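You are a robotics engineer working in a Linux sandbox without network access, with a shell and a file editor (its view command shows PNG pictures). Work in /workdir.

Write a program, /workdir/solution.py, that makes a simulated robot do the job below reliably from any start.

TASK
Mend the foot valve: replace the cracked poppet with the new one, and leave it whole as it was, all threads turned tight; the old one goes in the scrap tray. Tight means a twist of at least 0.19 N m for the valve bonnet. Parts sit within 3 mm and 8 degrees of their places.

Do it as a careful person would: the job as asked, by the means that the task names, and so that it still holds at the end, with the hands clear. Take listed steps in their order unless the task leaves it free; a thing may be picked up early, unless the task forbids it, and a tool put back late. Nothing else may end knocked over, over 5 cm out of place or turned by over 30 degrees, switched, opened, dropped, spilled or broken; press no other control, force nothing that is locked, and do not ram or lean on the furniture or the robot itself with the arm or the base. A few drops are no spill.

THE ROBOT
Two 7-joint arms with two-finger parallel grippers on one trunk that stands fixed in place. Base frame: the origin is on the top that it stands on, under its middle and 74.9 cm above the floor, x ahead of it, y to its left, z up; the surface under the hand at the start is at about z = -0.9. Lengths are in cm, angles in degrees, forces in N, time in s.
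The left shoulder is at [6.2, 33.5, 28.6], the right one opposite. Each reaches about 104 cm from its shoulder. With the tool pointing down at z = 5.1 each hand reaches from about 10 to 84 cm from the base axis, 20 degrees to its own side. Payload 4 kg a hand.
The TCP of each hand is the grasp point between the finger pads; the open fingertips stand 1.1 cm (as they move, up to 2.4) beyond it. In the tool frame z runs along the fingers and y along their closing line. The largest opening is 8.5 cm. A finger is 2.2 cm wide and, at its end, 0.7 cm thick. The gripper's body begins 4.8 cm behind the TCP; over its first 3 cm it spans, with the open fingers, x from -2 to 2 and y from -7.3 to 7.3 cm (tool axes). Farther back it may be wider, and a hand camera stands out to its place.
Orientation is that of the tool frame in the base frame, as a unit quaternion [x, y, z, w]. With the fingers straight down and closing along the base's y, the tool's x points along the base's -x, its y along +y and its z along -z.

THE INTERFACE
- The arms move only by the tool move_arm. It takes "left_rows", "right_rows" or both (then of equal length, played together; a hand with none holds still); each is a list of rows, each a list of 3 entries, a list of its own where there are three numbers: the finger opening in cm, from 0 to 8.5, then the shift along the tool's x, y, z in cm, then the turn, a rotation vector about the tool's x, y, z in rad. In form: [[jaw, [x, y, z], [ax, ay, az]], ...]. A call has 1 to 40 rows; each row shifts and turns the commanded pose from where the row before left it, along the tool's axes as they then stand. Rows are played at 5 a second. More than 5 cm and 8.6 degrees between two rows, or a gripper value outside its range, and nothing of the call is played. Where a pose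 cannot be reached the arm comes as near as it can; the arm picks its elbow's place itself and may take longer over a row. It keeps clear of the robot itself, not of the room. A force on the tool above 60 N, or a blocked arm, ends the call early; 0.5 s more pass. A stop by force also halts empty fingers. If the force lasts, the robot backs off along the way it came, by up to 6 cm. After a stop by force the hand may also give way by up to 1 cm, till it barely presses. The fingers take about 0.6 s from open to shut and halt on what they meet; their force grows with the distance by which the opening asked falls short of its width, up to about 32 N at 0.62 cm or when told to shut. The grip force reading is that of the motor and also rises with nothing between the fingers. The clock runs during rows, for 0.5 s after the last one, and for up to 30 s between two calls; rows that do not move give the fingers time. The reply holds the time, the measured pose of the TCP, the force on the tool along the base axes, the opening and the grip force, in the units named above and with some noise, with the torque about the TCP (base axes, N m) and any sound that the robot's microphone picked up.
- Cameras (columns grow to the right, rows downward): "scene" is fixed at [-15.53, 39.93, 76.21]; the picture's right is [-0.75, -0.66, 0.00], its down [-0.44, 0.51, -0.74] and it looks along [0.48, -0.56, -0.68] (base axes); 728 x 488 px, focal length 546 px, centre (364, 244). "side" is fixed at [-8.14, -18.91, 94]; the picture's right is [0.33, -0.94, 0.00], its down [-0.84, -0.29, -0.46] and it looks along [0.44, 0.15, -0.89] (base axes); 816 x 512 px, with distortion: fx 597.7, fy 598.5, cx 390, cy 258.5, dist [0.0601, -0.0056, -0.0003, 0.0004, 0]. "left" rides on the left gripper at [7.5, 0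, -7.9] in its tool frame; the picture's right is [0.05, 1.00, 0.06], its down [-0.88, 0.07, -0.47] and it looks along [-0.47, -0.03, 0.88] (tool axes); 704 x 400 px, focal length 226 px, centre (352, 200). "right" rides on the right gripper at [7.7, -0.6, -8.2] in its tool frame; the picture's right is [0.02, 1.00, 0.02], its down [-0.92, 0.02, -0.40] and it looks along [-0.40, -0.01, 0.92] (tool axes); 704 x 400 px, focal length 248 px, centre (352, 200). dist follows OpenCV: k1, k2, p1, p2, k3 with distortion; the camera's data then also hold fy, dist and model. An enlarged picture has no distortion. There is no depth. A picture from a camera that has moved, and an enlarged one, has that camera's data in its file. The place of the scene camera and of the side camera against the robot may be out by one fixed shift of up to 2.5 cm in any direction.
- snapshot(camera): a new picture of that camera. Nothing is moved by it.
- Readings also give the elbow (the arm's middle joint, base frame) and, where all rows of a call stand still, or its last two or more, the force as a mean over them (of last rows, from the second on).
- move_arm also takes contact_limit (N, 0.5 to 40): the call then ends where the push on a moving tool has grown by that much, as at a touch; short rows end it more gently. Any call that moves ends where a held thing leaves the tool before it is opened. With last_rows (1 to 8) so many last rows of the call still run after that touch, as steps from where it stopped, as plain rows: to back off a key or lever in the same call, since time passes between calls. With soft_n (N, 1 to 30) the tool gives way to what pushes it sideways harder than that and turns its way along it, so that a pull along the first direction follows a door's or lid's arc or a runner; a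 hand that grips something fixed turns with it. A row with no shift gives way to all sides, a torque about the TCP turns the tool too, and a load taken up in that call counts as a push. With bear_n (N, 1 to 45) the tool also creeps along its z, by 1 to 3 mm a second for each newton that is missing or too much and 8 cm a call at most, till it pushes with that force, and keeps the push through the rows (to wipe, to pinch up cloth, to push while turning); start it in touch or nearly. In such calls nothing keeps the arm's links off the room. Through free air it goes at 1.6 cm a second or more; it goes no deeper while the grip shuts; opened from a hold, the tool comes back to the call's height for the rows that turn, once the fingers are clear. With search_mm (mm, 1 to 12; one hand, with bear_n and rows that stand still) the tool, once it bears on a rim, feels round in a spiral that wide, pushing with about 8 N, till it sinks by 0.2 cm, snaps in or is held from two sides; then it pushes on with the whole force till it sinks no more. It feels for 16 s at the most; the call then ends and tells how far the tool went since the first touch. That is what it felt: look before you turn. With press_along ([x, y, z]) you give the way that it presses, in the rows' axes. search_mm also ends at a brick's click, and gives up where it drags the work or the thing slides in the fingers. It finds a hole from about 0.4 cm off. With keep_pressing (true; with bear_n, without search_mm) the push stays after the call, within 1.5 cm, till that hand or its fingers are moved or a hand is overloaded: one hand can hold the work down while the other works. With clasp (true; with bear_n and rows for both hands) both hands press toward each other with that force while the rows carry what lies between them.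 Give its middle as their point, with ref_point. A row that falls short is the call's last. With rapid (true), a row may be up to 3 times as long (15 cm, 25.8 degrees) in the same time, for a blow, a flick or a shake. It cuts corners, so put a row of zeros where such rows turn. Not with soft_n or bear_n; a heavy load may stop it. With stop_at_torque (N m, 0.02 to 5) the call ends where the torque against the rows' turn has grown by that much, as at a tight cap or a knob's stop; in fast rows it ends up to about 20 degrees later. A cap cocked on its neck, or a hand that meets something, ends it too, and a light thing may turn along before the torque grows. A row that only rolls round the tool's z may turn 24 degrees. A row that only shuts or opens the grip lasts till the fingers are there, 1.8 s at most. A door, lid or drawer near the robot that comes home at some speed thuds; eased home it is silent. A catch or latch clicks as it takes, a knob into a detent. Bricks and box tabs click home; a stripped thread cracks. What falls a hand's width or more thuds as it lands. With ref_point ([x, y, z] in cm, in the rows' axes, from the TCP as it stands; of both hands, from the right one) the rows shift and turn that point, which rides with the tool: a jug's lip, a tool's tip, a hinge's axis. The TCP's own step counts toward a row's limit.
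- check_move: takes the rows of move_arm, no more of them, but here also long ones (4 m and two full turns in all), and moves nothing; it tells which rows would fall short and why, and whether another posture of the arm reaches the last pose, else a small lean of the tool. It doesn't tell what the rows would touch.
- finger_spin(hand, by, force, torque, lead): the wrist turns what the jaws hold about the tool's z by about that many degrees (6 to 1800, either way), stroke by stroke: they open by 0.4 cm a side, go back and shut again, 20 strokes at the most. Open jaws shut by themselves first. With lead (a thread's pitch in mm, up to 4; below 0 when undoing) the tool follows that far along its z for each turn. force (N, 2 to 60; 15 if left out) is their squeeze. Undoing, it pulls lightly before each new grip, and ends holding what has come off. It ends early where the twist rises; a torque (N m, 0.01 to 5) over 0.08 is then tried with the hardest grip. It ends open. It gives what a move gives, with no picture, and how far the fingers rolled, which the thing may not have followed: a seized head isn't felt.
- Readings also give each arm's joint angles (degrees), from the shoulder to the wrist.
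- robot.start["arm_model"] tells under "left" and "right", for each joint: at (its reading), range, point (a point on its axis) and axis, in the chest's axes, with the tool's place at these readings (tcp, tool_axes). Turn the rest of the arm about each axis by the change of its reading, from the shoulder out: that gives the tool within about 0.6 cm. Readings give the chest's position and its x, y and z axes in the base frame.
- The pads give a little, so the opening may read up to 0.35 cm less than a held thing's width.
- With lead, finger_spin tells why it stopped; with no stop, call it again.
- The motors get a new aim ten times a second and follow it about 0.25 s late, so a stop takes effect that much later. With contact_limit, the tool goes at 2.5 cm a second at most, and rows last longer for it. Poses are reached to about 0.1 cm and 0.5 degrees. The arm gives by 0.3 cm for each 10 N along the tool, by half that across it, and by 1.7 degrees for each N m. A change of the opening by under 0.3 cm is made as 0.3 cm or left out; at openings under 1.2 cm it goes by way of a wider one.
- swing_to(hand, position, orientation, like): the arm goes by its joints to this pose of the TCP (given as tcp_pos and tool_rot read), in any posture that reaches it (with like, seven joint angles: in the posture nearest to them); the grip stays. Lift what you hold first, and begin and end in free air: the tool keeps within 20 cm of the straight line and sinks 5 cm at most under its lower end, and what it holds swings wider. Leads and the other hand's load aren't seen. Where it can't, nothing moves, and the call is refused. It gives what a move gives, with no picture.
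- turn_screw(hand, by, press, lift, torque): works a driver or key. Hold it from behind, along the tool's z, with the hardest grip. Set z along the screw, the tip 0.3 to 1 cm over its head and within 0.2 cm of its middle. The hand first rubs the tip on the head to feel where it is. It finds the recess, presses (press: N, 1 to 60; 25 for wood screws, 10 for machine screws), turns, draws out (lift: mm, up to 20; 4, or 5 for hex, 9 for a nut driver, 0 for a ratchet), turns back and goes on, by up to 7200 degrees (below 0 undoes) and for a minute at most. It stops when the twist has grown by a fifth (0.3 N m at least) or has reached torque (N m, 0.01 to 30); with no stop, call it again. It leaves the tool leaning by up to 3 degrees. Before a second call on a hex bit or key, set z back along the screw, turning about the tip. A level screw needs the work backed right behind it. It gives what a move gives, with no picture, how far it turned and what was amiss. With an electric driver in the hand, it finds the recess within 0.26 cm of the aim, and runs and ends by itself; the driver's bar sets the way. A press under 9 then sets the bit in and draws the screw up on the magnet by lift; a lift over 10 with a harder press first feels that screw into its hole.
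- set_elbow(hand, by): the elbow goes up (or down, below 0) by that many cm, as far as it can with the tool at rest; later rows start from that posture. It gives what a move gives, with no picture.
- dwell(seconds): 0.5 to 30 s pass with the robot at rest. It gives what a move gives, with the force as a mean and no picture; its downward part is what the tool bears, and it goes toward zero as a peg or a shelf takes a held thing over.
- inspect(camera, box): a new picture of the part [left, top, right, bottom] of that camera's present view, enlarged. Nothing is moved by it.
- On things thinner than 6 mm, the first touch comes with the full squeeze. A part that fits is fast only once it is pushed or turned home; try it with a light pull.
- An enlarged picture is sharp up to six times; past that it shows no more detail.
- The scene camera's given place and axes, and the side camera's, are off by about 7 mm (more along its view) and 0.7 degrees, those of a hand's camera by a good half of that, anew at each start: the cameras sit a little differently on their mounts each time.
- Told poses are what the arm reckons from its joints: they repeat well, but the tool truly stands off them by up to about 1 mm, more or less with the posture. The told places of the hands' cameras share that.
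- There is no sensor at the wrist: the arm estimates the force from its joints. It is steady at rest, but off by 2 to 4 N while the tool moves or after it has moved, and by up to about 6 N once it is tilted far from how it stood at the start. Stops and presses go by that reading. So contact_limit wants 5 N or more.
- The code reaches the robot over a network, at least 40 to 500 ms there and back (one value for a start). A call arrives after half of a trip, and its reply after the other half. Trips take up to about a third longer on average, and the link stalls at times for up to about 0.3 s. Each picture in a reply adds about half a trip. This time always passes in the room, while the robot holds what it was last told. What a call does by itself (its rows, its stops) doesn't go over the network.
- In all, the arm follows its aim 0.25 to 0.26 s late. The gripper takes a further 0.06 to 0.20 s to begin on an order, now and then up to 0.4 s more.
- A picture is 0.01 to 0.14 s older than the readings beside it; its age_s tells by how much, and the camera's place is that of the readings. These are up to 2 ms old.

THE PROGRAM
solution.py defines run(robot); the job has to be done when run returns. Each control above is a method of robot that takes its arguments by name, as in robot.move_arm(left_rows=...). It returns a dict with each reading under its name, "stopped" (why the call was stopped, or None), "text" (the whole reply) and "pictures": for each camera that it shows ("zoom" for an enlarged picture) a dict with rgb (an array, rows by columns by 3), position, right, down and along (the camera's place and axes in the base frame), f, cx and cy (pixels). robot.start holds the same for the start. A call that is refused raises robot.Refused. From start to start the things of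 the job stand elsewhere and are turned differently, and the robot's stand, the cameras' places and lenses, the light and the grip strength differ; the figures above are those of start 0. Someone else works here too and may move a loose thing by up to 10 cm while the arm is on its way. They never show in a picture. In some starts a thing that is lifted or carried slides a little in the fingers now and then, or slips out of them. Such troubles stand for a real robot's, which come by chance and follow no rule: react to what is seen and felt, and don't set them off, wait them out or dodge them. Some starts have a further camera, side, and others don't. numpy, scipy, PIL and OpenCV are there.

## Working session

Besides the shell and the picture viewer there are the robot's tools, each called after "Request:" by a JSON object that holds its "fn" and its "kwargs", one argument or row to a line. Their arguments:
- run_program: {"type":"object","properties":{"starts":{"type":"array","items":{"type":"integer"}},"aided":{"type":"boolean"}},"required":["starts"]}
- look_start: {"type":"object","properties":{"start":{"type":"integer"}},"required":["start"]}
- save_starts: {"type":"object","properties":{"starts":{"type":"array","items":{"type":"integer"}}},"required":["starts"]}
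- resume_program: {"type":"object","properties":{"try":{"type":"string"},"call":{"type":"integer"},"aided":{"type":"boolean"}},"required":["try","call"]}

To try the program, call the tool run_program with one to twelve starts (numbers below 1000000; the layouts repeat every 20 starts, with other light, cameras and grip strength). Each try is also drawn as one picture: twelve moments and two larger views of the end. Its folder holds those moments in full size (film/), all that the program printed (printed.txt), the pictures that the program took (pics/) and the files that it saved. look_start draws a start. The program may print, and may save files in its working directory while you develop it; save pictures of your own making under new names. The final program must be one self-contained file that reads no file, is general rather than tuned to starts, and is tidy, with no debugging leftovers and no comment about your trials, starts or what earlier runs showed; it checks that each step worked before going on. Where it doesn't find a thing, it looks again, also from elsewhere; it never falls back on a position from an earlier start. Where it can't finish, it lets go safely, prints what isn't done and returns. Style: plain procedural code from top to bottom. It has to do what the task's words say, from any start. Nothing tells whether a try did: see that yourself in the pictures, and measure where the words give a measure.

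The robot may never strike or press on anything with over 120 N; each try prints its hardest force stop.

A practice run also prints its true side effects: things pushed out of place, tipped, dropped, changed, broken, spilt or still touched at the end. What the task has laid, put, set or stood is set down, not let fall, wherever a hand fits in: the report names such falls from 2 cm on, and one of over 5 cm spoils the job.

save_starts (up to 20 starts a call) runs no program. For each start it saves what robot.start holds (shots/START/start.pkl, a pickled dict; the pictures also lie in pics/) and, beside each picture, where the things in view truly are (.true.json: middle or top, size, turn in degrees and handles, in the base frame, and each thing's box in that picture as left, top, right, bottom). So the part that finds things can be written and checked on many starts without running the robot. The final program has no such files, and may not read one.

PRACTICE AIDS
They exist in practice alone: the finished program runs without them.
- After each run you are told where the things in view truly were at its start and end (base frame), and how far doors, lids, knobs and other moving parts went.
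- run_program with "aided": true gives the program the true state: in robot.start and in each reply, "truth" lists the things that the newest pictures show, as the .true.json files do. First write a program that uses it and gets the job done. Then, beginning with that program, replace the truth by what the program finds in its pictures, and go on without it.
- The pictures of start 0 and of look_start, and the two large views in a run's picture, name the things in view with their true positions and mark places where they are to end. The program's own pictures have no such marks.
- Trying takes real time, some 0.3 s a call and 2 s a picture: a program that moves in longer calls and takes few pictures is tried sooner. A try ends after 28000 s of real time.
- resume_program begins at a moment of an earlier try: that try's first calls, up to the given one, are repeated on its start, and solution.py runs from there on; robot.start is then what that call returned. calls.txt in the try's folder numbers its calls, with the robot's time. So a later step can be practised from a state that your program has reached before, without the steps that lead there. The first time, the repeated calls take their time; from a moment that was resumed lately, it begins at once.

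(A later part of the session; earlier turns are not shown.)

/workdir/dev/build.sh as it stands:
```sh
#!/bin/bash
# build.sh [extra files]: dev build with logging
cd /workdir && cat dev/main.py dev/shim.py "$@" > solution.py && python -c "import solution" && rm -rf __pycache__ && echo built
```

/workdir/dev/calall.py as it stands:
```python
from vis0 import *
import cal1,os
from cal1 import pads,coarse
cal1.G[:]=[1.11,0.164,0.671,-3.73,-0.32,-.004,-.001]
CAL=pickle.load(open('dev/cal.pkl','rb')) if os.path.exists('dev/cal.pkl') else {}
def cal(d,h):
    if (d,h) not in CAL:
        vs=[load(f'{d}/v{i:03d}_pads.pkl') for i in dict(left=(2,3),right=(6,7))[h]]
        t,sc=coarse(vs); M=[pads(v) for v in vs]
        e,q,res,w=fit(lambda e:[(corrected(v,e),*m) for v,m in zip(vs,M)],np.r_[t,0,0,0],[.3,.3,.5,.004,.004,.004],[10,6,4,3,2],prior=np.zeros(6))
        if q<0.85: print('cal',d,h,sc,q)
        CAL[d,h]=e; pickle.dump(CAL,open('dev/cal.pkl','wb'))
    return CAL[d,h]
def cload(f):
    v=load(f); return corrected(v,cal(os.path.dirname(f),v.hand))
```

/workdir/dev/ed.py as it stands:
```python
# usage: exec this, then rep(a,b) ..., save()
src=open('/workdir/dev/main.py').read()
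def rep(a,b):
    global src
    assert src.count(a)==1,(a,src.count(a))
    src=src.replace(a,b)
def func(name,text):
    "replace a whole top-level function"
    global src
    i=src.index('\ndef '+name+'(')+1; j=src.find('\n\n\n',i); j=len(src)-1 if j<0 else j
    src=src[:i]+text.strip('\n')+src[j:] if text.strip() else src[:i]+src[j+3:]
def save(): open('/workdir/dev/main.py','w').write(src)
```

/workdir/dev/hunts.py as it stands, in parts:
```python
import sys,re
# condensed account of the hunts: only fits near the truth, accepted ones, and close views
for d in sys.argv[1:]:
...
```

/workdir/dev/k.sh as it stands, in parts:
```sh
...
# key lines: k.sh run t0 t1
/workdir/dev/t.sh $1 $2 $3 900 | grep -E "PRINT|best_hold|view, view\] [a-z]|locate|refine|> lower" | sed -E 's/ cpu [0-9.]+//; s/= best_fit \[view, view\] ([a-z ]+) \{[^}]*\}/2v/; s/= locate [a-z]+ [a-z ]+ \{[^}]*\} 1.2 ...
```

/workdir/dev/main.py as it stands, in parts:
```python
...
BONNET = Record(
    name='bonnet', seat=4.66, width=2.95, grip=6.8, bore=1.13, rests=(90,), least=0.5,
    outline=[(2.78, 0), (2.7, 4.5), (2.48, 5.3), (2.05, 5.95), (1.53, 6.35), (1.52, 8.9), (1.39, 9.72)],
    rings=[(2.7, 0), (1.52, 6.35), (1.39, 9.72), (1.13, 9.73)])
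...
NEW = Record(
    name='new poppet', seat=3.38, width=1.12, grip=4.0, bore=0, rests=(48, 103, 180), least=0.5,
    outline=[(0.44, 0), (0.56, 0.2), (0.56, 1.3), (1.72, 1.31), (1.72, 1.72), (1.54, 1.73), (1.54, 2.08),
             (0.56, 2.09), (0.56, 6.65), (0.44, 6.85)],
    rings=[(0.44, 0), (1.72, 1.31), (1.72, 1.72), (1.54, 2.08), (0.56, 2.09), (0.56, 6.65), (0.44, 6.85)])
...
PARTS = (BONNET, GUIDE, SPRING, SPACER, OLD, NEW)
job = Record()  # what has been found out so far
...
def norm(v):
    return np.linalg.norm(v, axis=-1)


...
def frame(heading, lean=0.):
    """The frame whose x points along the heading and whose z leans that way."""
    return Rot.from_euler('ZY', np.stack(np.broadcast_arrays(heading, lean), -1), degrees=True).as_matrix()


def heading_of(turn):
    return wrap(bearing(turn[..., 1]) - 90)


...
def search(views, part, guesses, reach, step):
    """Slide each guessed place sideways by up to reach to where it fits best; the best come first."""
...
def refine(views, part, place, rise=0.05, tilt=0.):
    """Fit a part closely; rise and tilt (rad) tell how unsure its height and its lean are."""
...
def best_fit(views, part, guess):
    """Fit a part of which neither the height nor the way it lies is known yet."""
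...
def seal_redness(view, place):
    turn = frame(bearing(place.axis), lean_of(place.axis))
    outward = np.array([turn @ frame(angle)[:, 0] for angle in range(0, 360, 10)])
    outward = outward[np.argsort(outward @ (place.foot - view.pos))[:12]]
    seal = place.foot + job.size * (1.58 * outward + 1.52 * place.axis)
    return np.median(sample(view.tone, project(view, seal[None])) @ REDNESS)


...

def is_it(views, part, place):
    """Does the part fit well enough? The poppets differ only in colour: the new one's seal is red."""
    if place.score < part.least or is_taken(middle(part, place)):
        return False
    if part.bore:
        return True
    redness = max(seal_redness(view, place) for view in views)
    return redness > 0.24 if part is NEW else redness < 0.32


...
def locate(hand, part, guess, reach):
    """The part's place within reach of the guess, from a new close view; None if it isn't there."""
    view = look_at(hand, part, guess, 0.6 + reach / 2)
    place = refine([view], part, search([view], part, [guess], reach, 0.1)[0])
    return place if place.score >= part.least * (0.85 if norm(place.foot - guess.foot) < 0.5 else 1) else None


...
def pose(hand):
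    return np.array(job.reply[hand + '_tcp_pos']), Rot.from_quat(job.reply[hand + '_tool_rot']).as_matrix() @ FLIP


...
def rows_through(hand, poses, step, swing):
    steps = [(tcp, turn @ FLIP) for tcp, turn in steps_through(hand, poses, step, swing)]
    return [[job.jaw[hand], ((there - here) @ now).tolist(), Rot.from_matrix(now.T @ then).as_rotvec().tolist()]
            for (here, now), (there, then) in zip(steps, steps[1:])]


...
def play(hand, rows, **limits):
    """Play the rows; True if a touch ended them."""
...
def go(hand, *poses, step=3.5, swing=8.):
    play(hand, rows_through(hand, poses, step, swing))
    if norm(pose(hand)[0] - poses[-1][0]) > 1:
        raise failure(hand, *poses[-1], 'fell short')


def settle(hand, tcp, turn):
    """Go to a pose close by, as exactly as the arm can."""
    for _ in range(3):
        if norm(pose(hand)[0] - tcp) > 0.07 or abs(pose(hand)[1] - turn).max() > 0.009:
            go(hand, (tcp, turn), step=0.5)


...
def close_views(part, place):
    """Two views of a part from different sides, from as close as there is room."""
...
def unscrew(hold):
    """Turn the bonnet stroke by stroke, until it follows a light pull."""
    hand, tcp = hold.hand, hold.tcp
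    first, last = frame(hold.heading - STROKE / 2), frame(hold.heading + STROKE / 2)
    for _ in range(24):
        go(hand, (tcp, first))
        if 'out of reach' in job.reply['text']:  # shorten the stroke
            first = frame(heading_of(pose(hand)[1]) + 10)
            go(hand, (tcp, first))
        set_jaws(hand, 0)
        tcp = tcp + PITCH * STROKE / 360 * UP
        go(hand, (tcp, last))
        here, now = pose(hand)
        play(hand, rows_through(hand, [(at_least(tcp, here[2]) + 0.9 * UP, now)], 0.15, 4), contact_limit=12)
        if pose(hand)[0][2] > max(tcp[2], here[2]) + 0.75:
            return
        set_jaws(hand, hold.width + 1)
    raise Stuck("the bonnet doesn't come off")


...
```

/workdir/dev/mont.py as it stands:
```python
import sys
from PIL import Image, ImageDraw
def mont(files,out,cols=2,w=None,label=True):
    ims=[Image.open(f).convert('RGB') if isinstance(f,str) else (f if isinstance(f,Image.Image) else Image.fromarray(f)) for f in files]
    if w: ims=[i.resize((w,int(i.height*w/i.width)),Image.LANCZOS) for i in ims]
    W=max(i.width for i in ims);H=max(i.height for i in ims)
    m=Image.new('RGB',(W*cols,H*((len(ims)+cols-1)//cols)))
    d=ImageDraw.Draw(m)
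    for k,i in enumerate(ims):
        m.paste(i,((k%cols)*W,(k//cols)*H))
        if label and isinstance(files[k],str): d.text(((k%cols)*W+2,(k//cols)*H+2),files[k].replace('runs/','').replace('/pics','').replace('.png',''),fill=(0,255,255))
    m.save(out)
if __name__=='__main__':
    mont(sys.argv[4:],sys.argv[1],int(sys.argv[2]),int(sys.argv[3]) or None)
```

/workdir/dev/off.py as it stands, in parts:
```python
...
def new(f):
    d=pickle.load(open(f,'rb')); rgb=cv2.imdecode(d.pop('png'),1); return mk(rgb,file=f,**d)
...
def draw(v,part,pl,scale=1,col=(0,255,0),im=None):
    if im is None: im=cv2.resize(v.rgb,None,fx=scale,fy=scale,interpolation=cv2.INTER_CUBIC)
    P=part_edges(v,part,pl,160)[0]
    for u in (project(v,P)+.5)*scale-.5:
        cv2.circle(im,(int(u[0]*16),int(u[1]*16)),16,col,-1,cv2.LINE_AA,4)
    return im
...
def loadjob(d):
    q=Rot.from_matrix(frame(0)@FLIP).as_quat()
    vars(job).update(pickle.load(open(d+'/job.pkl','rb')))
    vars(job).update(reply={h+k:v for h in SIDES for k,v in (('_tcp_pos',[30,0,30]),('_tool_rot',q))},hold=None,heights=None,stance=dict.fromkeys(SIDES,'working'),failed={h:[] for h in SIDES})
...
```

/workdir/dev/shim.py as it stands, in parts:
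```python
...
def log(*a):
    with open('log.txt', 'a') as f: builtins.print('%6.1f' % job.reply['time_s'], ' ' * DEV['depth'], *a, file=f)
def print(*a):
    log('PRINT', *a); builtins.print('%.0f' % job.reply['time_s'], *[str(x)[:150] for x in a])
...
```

View /tmp/m.png

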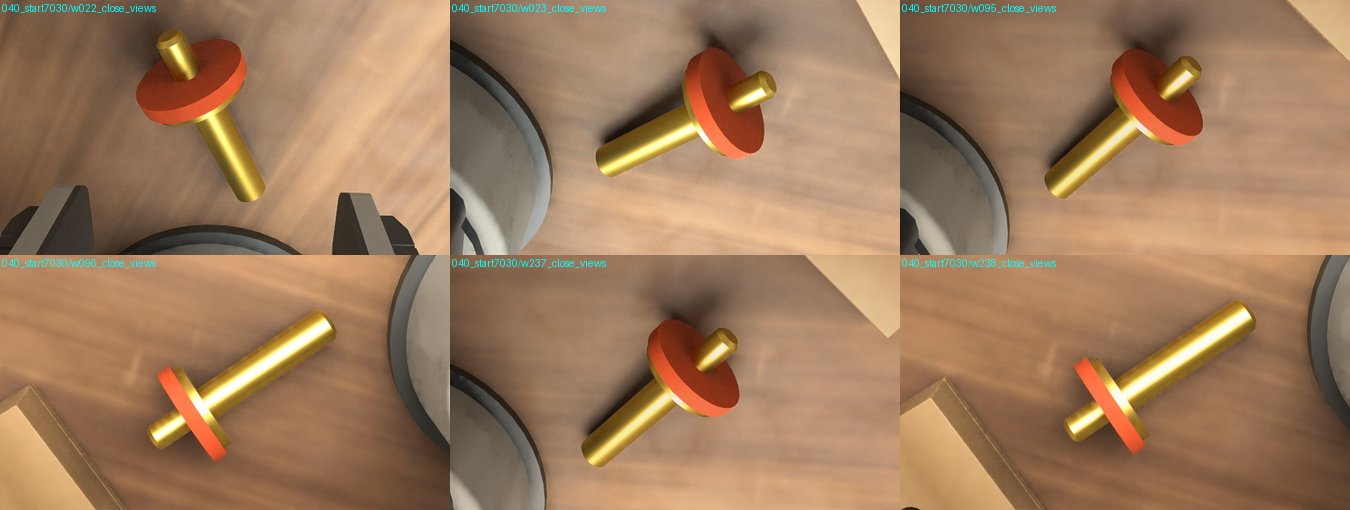

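View /workdir/runs/040_start7029/film.png

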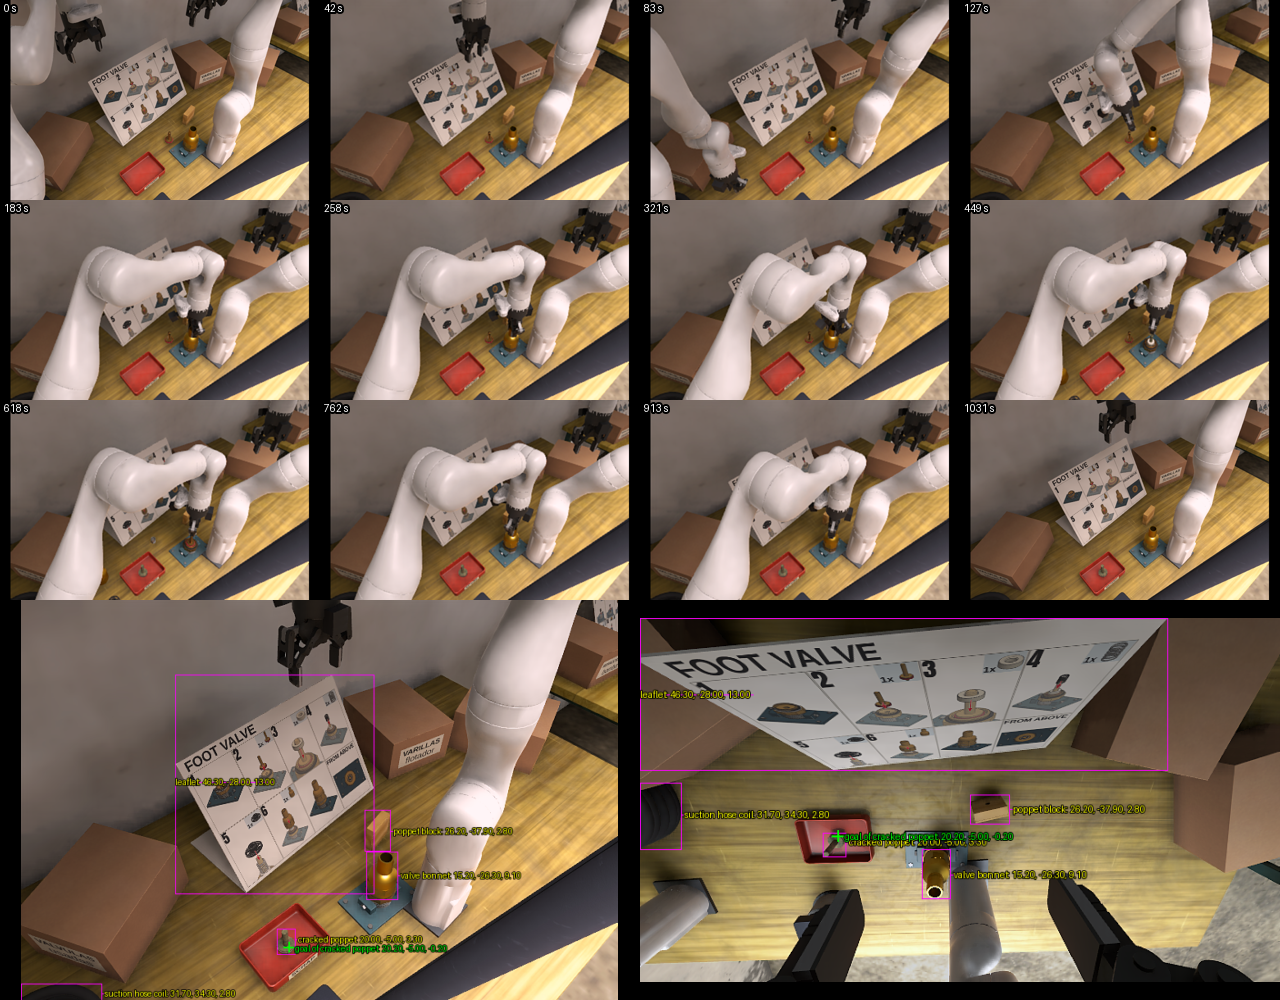

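```bash
cd /workdir && python - <<'E'
exec(open('/workdir/dev/ed.py').read())
rep('''        go(hand, (tcp, first))
        if 'out of reach' in job.reply['text']:  # shorten the stroke
            first = frame(heading_of(pose(hand)[1]) + 10)
            go(hand, (tcp, first))
''','''        play(hand, rows_through(hand, [(tcp, first)], 1, 8))
        if 'out of reach' in job.reply['text']:  # shorten the stroke
            first = frame(heading_of(pose(hand)[1]) + 5)
        settle(hand, tcp, first)
''')
save()
E
grep -hE "= (mount_error|measure_valve)" runs/040_start7030/log.txt runs/040_start7010/log.txt runs/039_start6010/log.txt | cut -c1-130; grep -E "refine" runs/040_start7030/log.txt | sed -E 's/.*refine (.*) [12] \{.*score=([0-9.]+).*/\1 \2/' | tr '\n' ';'
cat > /tmp/a.py <<'E'
exec(open('/workdir/dev/off.py').read())
d='runs/040_start7030'; loadjob(d)
fs=sorted(glob.glob(d+'/w*close_views.pkl'))[2:8]; ims=[]
g=Record(foot=np.array([7.7,-11.5,1.4]),axis=frame(142.5,103)[:,2])
for f in fs:
    v=new(f); p=best_fit([v],NEW,g); p=refine([v],NEW,p,.5,.05); print(f[-22:-16],v.cam,p.foot,p.axis,round(p.score,2),round(seal_redness(v,p),2)); ims.append(cv2.resize(draw(v,NEW,p)[...,::-1],None,fx=.7,fy=.7))
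cv2.imwrite('/tmp/m.png',np.hstack([ims[0],ims[1],ims[3]]))
E
python /tmp/a.py
```

```text
  36.7   = mount_error [view, view] -> [[ 0.12  0.06 -0.51], 0.98] cpu 1.1 
  52.4   = mount_error [view, view] -> [[-0.41 -0.22 -0.34], 0.98] cpu 1.2 
 104.1  = measure_valve -> True cpu 1.1 valve [21.44  3.44 -0.49] size 1.030 
  29.6   = mount_error [view, view] -> [[-0.05 -0.23 -0.21], 0.98] cpu 1.2 
  40.3   = mount_error [view, view] -> [[ 0.15  0.28 -0.67], 0.98] cpu 1.2 
  79.8  = measure_valve -> True cpu 1.1 valve [21.47  3.51 -0.42] size 1.030 
  35.1   = mount_error [view, view] -> [[-0.17  0.27 -0.03], 0.97] cpu 1.4 
  50.6   = mount_error [view, view] -> [[-0.01  0.38  0.53], 0.98] cpu 1.3 
 100.5  = measure_valve -> True cpu 1.2 valve [21.59  3.42 -0.44] size 1.030 
bonnet 0.81;bonnet 0.76;stem guide 0.77;stem guide 0.77;spring 0.59;spring 0.68;spacer 0.84;spacer 0.86;cracked poppet 0.74;cracked poppet 0.66;new poppet 0.61;new poppet 0.62;new poppet 0.62;new poppet 0.73;new poppet 0.72;new poppet 0.77;spacer 0.86;spacer 0.74;spring 0.71;spring 0.63;stem guide 0.87;stem guide 0.85;bonnet 0.85;bonnet 0.84;bonnet 0.83;bonnet 0.78;cracked poppet 0.63;0/w022 left [  7.93 -11.29   1.61] [-0.77  0.6  -0.21] 0.68 0.68
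0/w023 left [  7.74 -11.26   1.6 ] [-0.77  0.6  -0.21] 0.63 0.64
0/w095 right [  7.85 -11.54   1.64] [-0.77  0.59 -0.23] 0.64 0.66
0/w096 right [  7.67 -11.39   1.78] [-0.77  0.59 -0.23] 0.6 0.59
0/w237 right [  7.81 -11.51   1.62] [-0.77  0.59 -0.23] 0.64 0.66
0/w238 right [  7.68 -11.34   1.61] [-0.78  0.59 -0.21] 0.6 0.6
```

View /tmp/m.png

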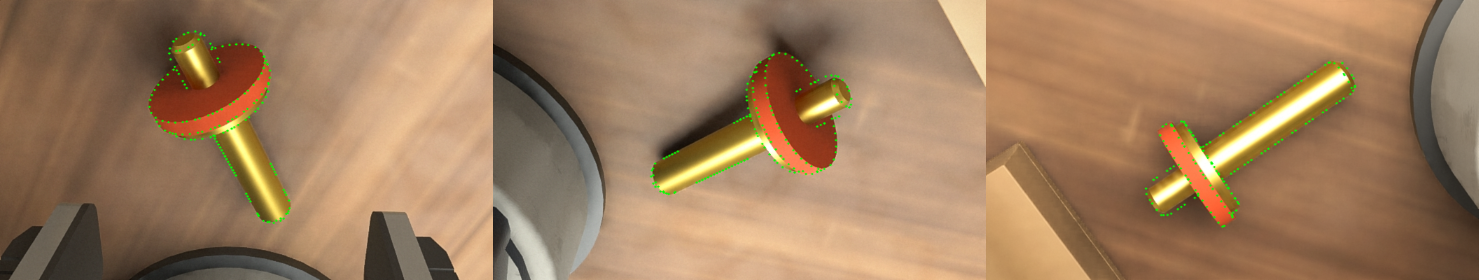

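```bash
cd /workdir && cat > /tmp/a.py <<'E'
exec(open('/workdir/dev/off.py').read())
import re
vec=lambda s:np.array([float(x) for x in s.split()])
P={p.name:p for p in PARTS}; out=[]; ims=[]
for lf in sorted(glob.glob('runs/0[234]*/log.txt')):
    d=os.path.dirname(lf)
    if int(d[5:8])<24: continue
    fs=[]
    for l in open(lf):
        m=re.search(r'look (w\d+_close_views.pkl)',l)
        if m: fs.append(d+'/'+m[1])
        m=re.search(r'= is_it \[view, view\] ([a-z ]+) \{foot=\[([^]]*)\] axis=\[([^]]*)\] score=([-0-9.]+)\} -> (\w+)',l)
        if m:
            p=P[m[1]]; s=float(m[4]); ok=m[5]=='True'
            if s<p.least-.22 or s>p.least+.06 or not os.path.exists(fs[-1]): out.append((p.name,ok,s,None)); continue
            vs=[new(f) for f in fs[-2:]]; vars(job).update(vs[0].state); a=vec(m[3]); pl=Record(foot=vec(m[2]),axis=a/norm(a))
            fits=[refine([v],p,pl) for v in vs]; n=np.mean([f.score for f in fits]); out.append((p.name,ok,s,n))
            if s<p.least and n>p.least-.04:
                im=np.hstack([cv2.resize(draw(v,p,f)[:,150:-150,::-1],(170,170)) for v,f in zip(vs,fits)])
                ims.append(cv2.putText(im.copy(),f'{d[5:8]}_{d[14:]} {p.name[:9]} {s:.2f}>{n:.2f} ({p.least})',(3,14),0,.45,(255,255,0)))
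for n,p in P.items():
    print(n,p.least,'accepted',sum(o[0]==n and o[1] for o in out),'marginal',[(o[2],round(float(o[3]),2)) for o in out if o[0]==n and o[1] and o[3]][:9],'rejected',sum(o[0]==n and not o[1] for o in out))
while len(ims)%4: ims.append(ims[0]*0)
cv2.imwrite('/tmp/m.png',np.vstack([np.hstack(ims[i:i+4]) for i in range(0,len(ims),4)]))
E
python /tmp/a.py
```

```text
bonnet 0.5 accepted 52 marginal [(0.56, 0.58), (0.51, 0.53), (0.51, 0.52), (0.53, 0.56), (0.55, 0.61), (0.56, 0.59), (0.56, 0.61), (0.55, 0.59), (0.56, 0.58)] rejected 50
stem guide 0.62 accepted 38 marginal [(0.67, 0.67), (0.63, 0.64), (0.63, 0.63)] rejected 21
spring 0.43 accepted 101 marginal [(0.48, 0.5), (0.49, 0.51), (0.44, 0.46), (0.47, 0.49), (0.47, 0.47), (0.43, 0.43), (0.47, 0.48), (0.47, 0.47), (0.46, 0.49)] rejected 100
spacer 0.64 accepted 35 marginal [(0.67, 0.62), (0.66, 0.51)] rejected 55
cracked poppet 0.42 accepted 21 marginal [(0.44, 0.47), (0.46, 0.5), (0.47, 0.48)] rejected 28
new poppet 0.5 accepted 131 marginal [(0.56, 0.57), (0.5, 0.52)] rejected 23
```

View /tmp/m.png

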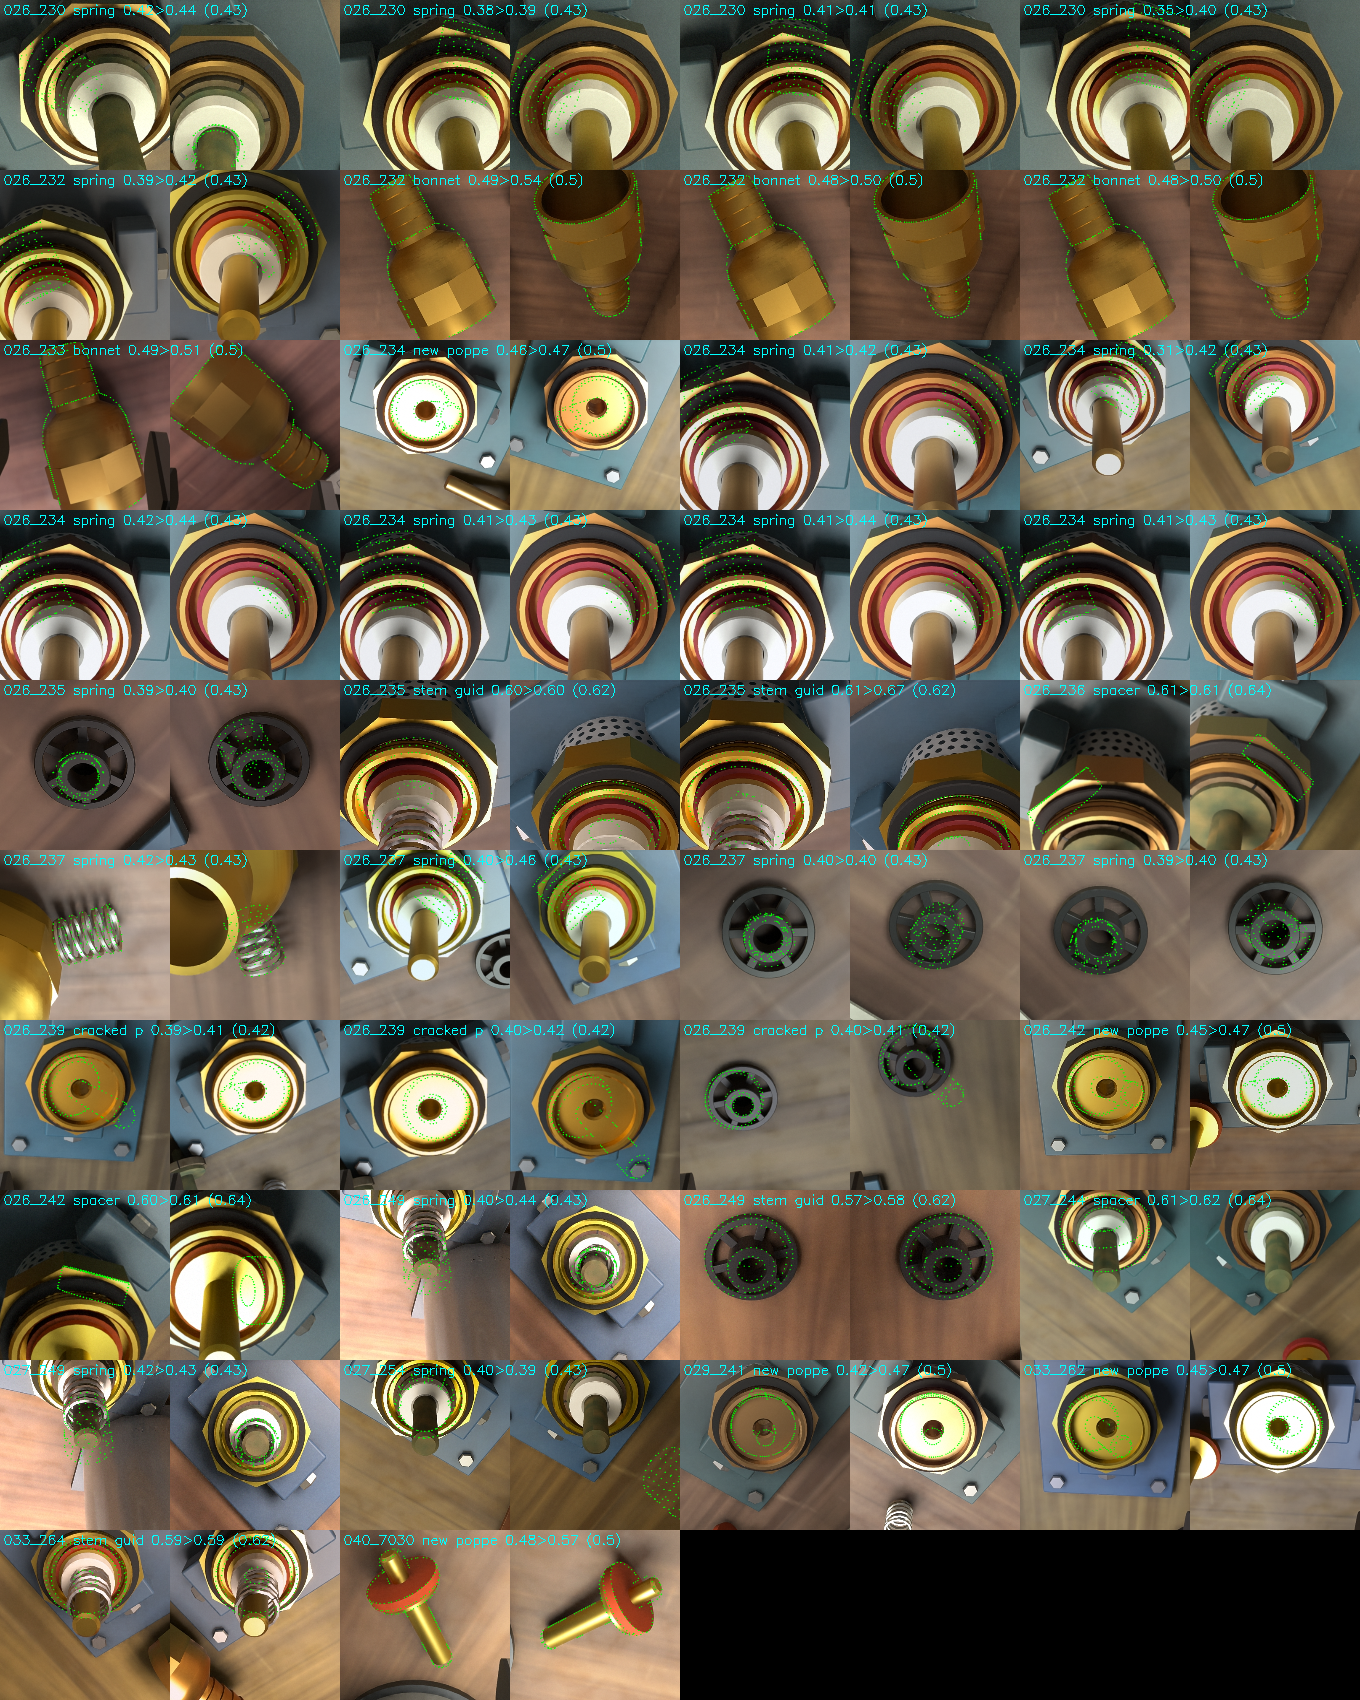

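```bash
cd /workdir && python - <<'E'
import re,glob
for part in ('bonnet','new poppet'):
  for v in ('view, view','view'):
    t,f=[],[]
    for lf in sorted(glob.glob('runs/0[23]*/log.txt')):
        if int(lf[5:8])<26: continue
        for l in open(lf):
            m=re.search(r'= best_fit \['+v+r'\] '+part+r' .*-> \{foot=\[[^]]*\] axis=\[([^]]*)\] score=([-0-9.]+)\}(.*ERR \[([^]]*)\])?',l)
            if m and abs(float(m[1].split()[2]))<.4 and .38<=float(m[2])<.5:
                (t if m[4] and max(abs(float(x)) for x in m[4].split())<2 else f).append(float(m[2]))
    print(part,v,'true',sorted(t),'other',len(f),sorted(f)[-14:])
exec(open('/workdir/dev/ed.py').read())
rep('''def is_it(views, part, place):''','''def least_score(part, place):
    """The score that counts as seen; the shiny parts show less clearly when they lie."""
    return part.least - 0.07 * (part in (BONNET, NEW) and abs(place.axis[2]) < 0.4)


def is_it(views, part, place):''')
rep('''    if place.score < part.least or is_taken''','''    if place.score < least_score(part, place) or is_taken''')
rep('''place.score >= part.least * (0.85''','''place.score >= least_score(part, place) * (0.85''')
save()
E
cp dev/main.py dev/main_041.py; dev/build.sh
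```

```text
bonnet view, view true [0.48, 0.48, 0.49, 0.49] other 0 []
bonnet view true [] other 89 [0.46, 0.46, 0.47, 0.47, 0.47, 0.47, 0.47, 0.48, 0.48, 0.48, 0.48, 0.48, 0.49, 0.49]
new poppet view, view true [] other 0 []
new poppet view true [] other 1 [0.38]
built
```

Request:
{"fn": "run_program", "kwargs": {
  "starts": [7030,7029,8009,8010,8002,8006,8013,8015,8016,8007]
}}

```text
start 7030: the program ran to its end; ended at 1056 s after 433 calls; force stops 0; side effects: none; picture: runs/041_start7030/film.png
truly, at the start (base frame, cm): 
truly, at the end (base frame, cm): 
1052 The valve is mended.

start 7029: the program ran to its end; ended at 1114 s after 452 calls; force stops 0; side effects: none; picture: runs/041_start7029/film.png
truly, at the start (base frame, cm): new poppet middle [23.9, -22.9, 2.9], turned -103.0 degrees; stem guide middle [15.2, -26.3, 9.1], turned -94.0 degrees; valve bonnet middle [15.2, -26.3, 9.1], turned -94.0 degrees; cracked poppet middle [15.2, -26.3, 6.4], turned -94.0 degrees; scrap tray top [20.2, -5.0, -0.2], turned -93.0 degrees; float arm carton middle [46.4, -67.8, 5.5], turned -104.0 degrees; leaflet middle [46.3, -28.0, 13.0], turned -87.0 degrees; poppet block middle [26.2, -37.9, 2.8], turned -80.0 degrees; check valve carton middle [49.4, 14.8, 5.5], turned -152.0 degrees
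truly, at the end (base frame, cm): new poppet middle [15.2, -26.3, 6.4], turned -103.0 degrees; stem guide middle [15.1, -26.4, 9.1], turned -103.0 degrees; valve bonnet middle [15.2, -26.3, 9.1], turned -158.0 degrees; cracked poppet middle [20.0, -5.0, 3.3], turned -95.0 degrees; scrap tray top [20.2, -5.0, -0.2], turned -93.0 degrees; leaflet middle [46.3, -28.0, 13.0], turned -87.0 degrees; suction hose coil middle [31.7, 34.3, 2.8], turned 31.0 degrees; poppet block middle [26.2, -37.9, 2.8], turned -80.0 degrees
452 Trying again: the spacer has slipped out of the fingers
554 Trying again: the new poppet has slipped out of the fingers
1109 The valve is mended.

start 8009: the program ran to its end; ended at 897 s after 407 calls; force stops 0; side effects: none; picture: runs/041_start8009/film.png
truly, at the start (base frame, cm): new poppet middle [23.9, -22.9, 2.9], turned -103.0 degrees; stem guide middle [15.2, -26.3, 9.1], turned -94.0 degrees; valve bonnet middle [15.2, -26.3, 9.1], turned -94.0 degrees; cracked poppet middle [15.2, -26.3, 6.4], turned -94.0 degrees; scrap tray top [20.2, -5.0, -0.2], turned -93.0 degrees; float arm carton middle [46.4, -67.8, 5.5], turned -104.0 degrees; leaflet middle [46.3, -28.0, 13.0], turned -87.0 degrees; check valve carton middle [49.4, 14.8, 5.5], turned -152.0 degrees; scrap tray middle [20.2, -5.0, 0.9], turned -93.0 degrees; poppet block middle [26.2, -37.9, 2.8], turned -80.0 degrees; coupling carton middle [26.5, -90.9, 5.5], turned -74.0 degrees
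truly, at the end (base frame, cm): new poppet middle [15.2, -26.3, 6.4], turned -133.0 degrees; stem guide middle [15.2, -26.3, 9.1], turned -94.0 degrees; valve bonnet middle [15.2, -26.3, 9.1], turned -96.0 degrees; cracked poppet middle [20.9, -5.0, 3.3], turned -95.0 degrees; scrap tray top [20.2, -5.0, -0.2], turned -93.0 degrees; leaflet middle [46.3, -28.0, 13.0], turned -87.0 degrees; suction hose coil middle [31.7, 34.3, 2.8], turned 31.0 degrees; poppet block middle [26.2, -37.9, 2.8], turned -80.0 degrees
894 The valve is mended.

start 8010: the program ran to its end; ended at 897 s after 431 calls; force stops 0; side effects: none; picture: runs/041_start8010/film.png
truly, at the start (base frame, cm): 
truly, at the end (base frame, cm): 
894 The valve is mended.

start 8002: the program ran to its end; ended at 960 s after 505 calls; force stops 0; side effects: none; picture: runs/041_start8002/film.png
truly, at the start (base frame, cm): new poppet middle [19.4, 12.0, 4.0], turned 83.0 degrees; stem guide middle [22.9, 6.6, 9.4], turned -89.0 degrees; valve bonnet middle [22.9, 6.6, 9.4], turned -89.0 degrees; cracked poppet middle [22.9, 6.6, 6.7], turned -89.0 degrees; scrap tray top [18.6, 32.2, 0.1], turned -90.0 degrees; leaflet middle [48.6, 0.6, 13.0], turned -89.0 degrees; check valve carton middle [47.4, 42.6, 10.2], turned -147.0 degrees; poppet block middle [20.4, -13.1, 0.8], turned -88.0 degrees; scrap tray middle [18.6, 32.2, 1.2], turned -90.0 degrees; suction hose coil middle [31.0, 67.8, 3.6], turned -54.0 degrees; float arm carton middle [55.3, -34.2, 6.1], turned -84.0 degrees
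truly, at the end (base frame, cm): new poppet middle [22.8, 6.6, 6.7], turned 83.0 degrees; stem guide middle [22.8, 6.6, 9.4], turned -89.0 degrees; valve bonnet middle [22.9, 6.6, 9.4], turned 18.0 degrees; cracked poppet middle [19.8, 30.0, 3.6], turned -88.0 degrees; scrap tray top [18.6, 32.2, 0.1], turned -90.0 degrees; check valve carton middle [47.4, 42.6, 10.2], turned -147.0 degrees; coupling carton middle [31.5, -57.8, 6.1], turned -48.0 degrees; float arm carton middle [55.3, -34.2, 6.1], turned -84.0 degrees
298 Trying again: the bonnet has slipped out of the fingers
957 The valve is mended.

start 8006: the program ran to its end; ended at 778 s after 386 calls; force stops 0; side effects: none; picture: runs/041_start8006/film.png
truly, at the start (base frame, cm): new poppet middle [4.6, 10.6, 2.8], turned 45.0 degrees; stem guide middle [14.3, 4.2, 8.8], turned -87.0 degrees; valve bonnet middle [14.3, 4.2, 8.8], turned -87.0 degrees; cracked poppet middle [14.3, 4.2, 6.1], turned -87.0 degrees; scrap tray top [28.0, 24.5, -0.2], turned -92.0 degrees; leaflet middle [48.0, 4.5, 11.7], turned -78.0 degrees; check valve carton middle [46.0, 45.4, 5.3], turned -116.0 degrees; scrap tray middle [28.0, 24.5, 0.9], turned -92.0 degrees
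truly, at the end (base frame, cm): new poppet middle [14.3, 4.1, 6.1], turned 45.0 degrees; stem guide middle [14.2, 4.1, 8.8], turned -88.0 degrees; valve bonnet middle [14.3, 4.2, 8.8], turned -122.0 degrees; cracked poppet middle [28.0, 25.1, 3.2], turned -87.0 degrees; scrap tray top [28.0, 24.5, -0.2], turned -92.0 degrees; coupling carton middle [25.7, -57.5, 5.3], turned -138.0 degrees; check valve carton middle [46.0, 45.4, 5.3], turned -116.0 degrees; float arm carton middle [45.1, -32.7, 5.3], turned -104.0 degrees; scrap tray middle [28.0, 24.5, 0.9], turned -92.0 degrees; leaflet middle [48.0, 4.5, 11.7], turned -78.0 degrees
776 The valve is mended.

start 8013: the program ran to its end; ended at 749 s after 397 calls; force stops 0; side effects: none; picture: runs/041_start8013/film.png
truly, at the start (base frame, cm): new poppet middle [10.4, 2.4, 3.4], turned 66.0 degrees; valve bonnet middle [19.5, 8.7, 9.6], turned -85.0 degrees; scrap tray top [22.2, 30.2, 0.3], turned -98.0 degrees; leaflet middle [49.2, 9.2, 13.4], turned -90.0 degrees; check valve carton middle [48.8, 48.1, 6.4], turned -111.0 degrees; poppet block middle [20.3, -7.6, 3.3], turned 89.0 degrees; scrap tray middle [22.2, 30.2, 1.4], turned -98.0 degrees
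truly, at the end (base frame, cm): new poppet middle [19.4, 8.7, 6.9], turned 70.0 degrees; valve bonnet middle [19.5, 8.7, 9.6], turned -49.0 degrees; cracked poppet middle [22.0, 30.1, 3.8], turned -85.0 degrees; scrap tray top [22.2, 30.2, 0.3], turned -98.0 degrees; coupling carton middle [33.2, -54.5, 6.4], turned -66.0 degrees; float arm carton middle [52.9, -31.7, 11.0], turned -122.0 degrees; leaflet middle [49.2, 9.2, 13.4], turned -90.0 degrees; check valve carton middle [48.8, 48.1, 6.4], turned -111.0 degrees; scrap tray middle [22.2, 30.2, 1.4], turned -98.0 degrees
525 Trying again: the bonnet isn't where it was
747 The valve is mended.

start 8015: the program ran to its end; ended at 741 s after 372 calls; force stops 0; side effects: none; picture: runs/041_start8015/film.png
truly, at the start (base frame, cm): new poppet middle [17.9, -6.3, 3.5], turned -144.0 degrees; stem guide middle [18.2, -13.2, 8.9], turned -84.0 degrees; valve bonnet middle [18.2, -13.2, 9.0], turned -84.0 degrees; scrap tray top [20.3, 10.9, -0.4], turned -90.0 degrees; float arm carton middle [47.8, -52.7, 9.7], turned -30.0 degrees; coupling carton middle [30.1, -77.0, 8.1], turned 150.0 degrees; leaflet middle [49.5, -10.0, 13.4], turned -91.0 degrees; check valve carton middle [42.9, 27.5, 9.7], turned -83.0 degrees
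truly, at the end (base frame, cm): new poppet middle [18.1, -13.2, 6.2], turned -144.0 degrees; stem guide middle [18.1, -13.2, 8.9], turned -85.0 degrees; valve bonnet middle [18.2, -13.2, 9.0], turned -108.0 degrees; cracked poppet middle [20.0, 9.9, 3.1], turned -86.0 degrees; scrap tray top [20.3, 10.9, -0.4], turned -90.0 degrees; check valve carton middle [42.9, 27.5, 9.7], turned -83.0 degrees; float arm carton middle [47.8, -52.7, 9.7], turned -30.0 degrees; coupling carton middle [30.1, -77.0, 8.1], turned 150.0 degrees; suction hose coil middle [28.0, 49.0, 3.1], turned 71.0 degrees; poppet block middle [22.9, -29.0, 0.3], turned -41.0 degrees
738 The valve is mended.

start 8016: the program ran to its end; ended at 806 s after 403 calls; force stops 0; side effects: none; picture: runs/041_start8016/film.png
truly, at the start (base frame, cm): 
truly, at the end (base frame, cm): 
803 The valve is mended.

start 8007: the program ran to its end; ended at 955 s after 439 calls; force stops 0; side effects: none; picture: runs/041_start8007/film.png
truly, at the start (base frame, cm): new poppet middle [12.8, -20.5, 2.8], turned 47.0 degrees; stem guide middle [20.9, 2.6, 9.0], turned -84.0 degrees; valve bonnet middle [20.9, 2.6, 9.0], turned -84.0 degrees; cracked poppet middle [20.9, 2.6, 6.3], turned -84.0 degrees; scrap tray top [29.4, 24.1, -0.3], turned -90.0 degrees; leaflet middle [53.9, 11.3, 12.5], turned -90.0 degrees; scrap tray middle [29.4, 24.1, 0.9], turned -90.0 degrees; poppet block middle [25.6, -15.9, 0.4], turned -99.0 degrees; check valve carton middle [50.8, 45.7, 5.7], turned -94.0 degrees; float arm carton middle [59.8, -37.8, 5.7], turned -136.0 degrees
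truly, at the end (base frame, cm): new poppet middle [20.9, 2.6, 6.3], turned 48.0 degrees; stem guide middle [20.9, 2.7, 9.0], turned -84.0 degrees; valve bonnet middle [20.9, 2.6, 9.0], turned 38.0 degrees; cracked poppet middle [31.0, 23.0, 3.2], turned -83.0 degrees; scrap tray top [29.4, 24.1, -0.3], turned -90.0 degrees; coupling carton middle [35.9, -56.8, 5.7], turned -48.0 degrees; check valve carton middle [50.8, 45.7, 5.7], turned -94.0 degrees; leaflet middle [53.9, 11.3, 12.5], turned -90.0 degrees; scrap tray middle [29.4, 24.1, 0.9], turned -90.0 degrees
951 The valve is mended.
```

```bash
cd /workdir; cp dev/main.py solution.py && python -c "import solution" && rm -rf __pycache__ && grep -c -i -E "open\(|pickle|truth|debug|trial|todo" solution.py
```

```text
0
```

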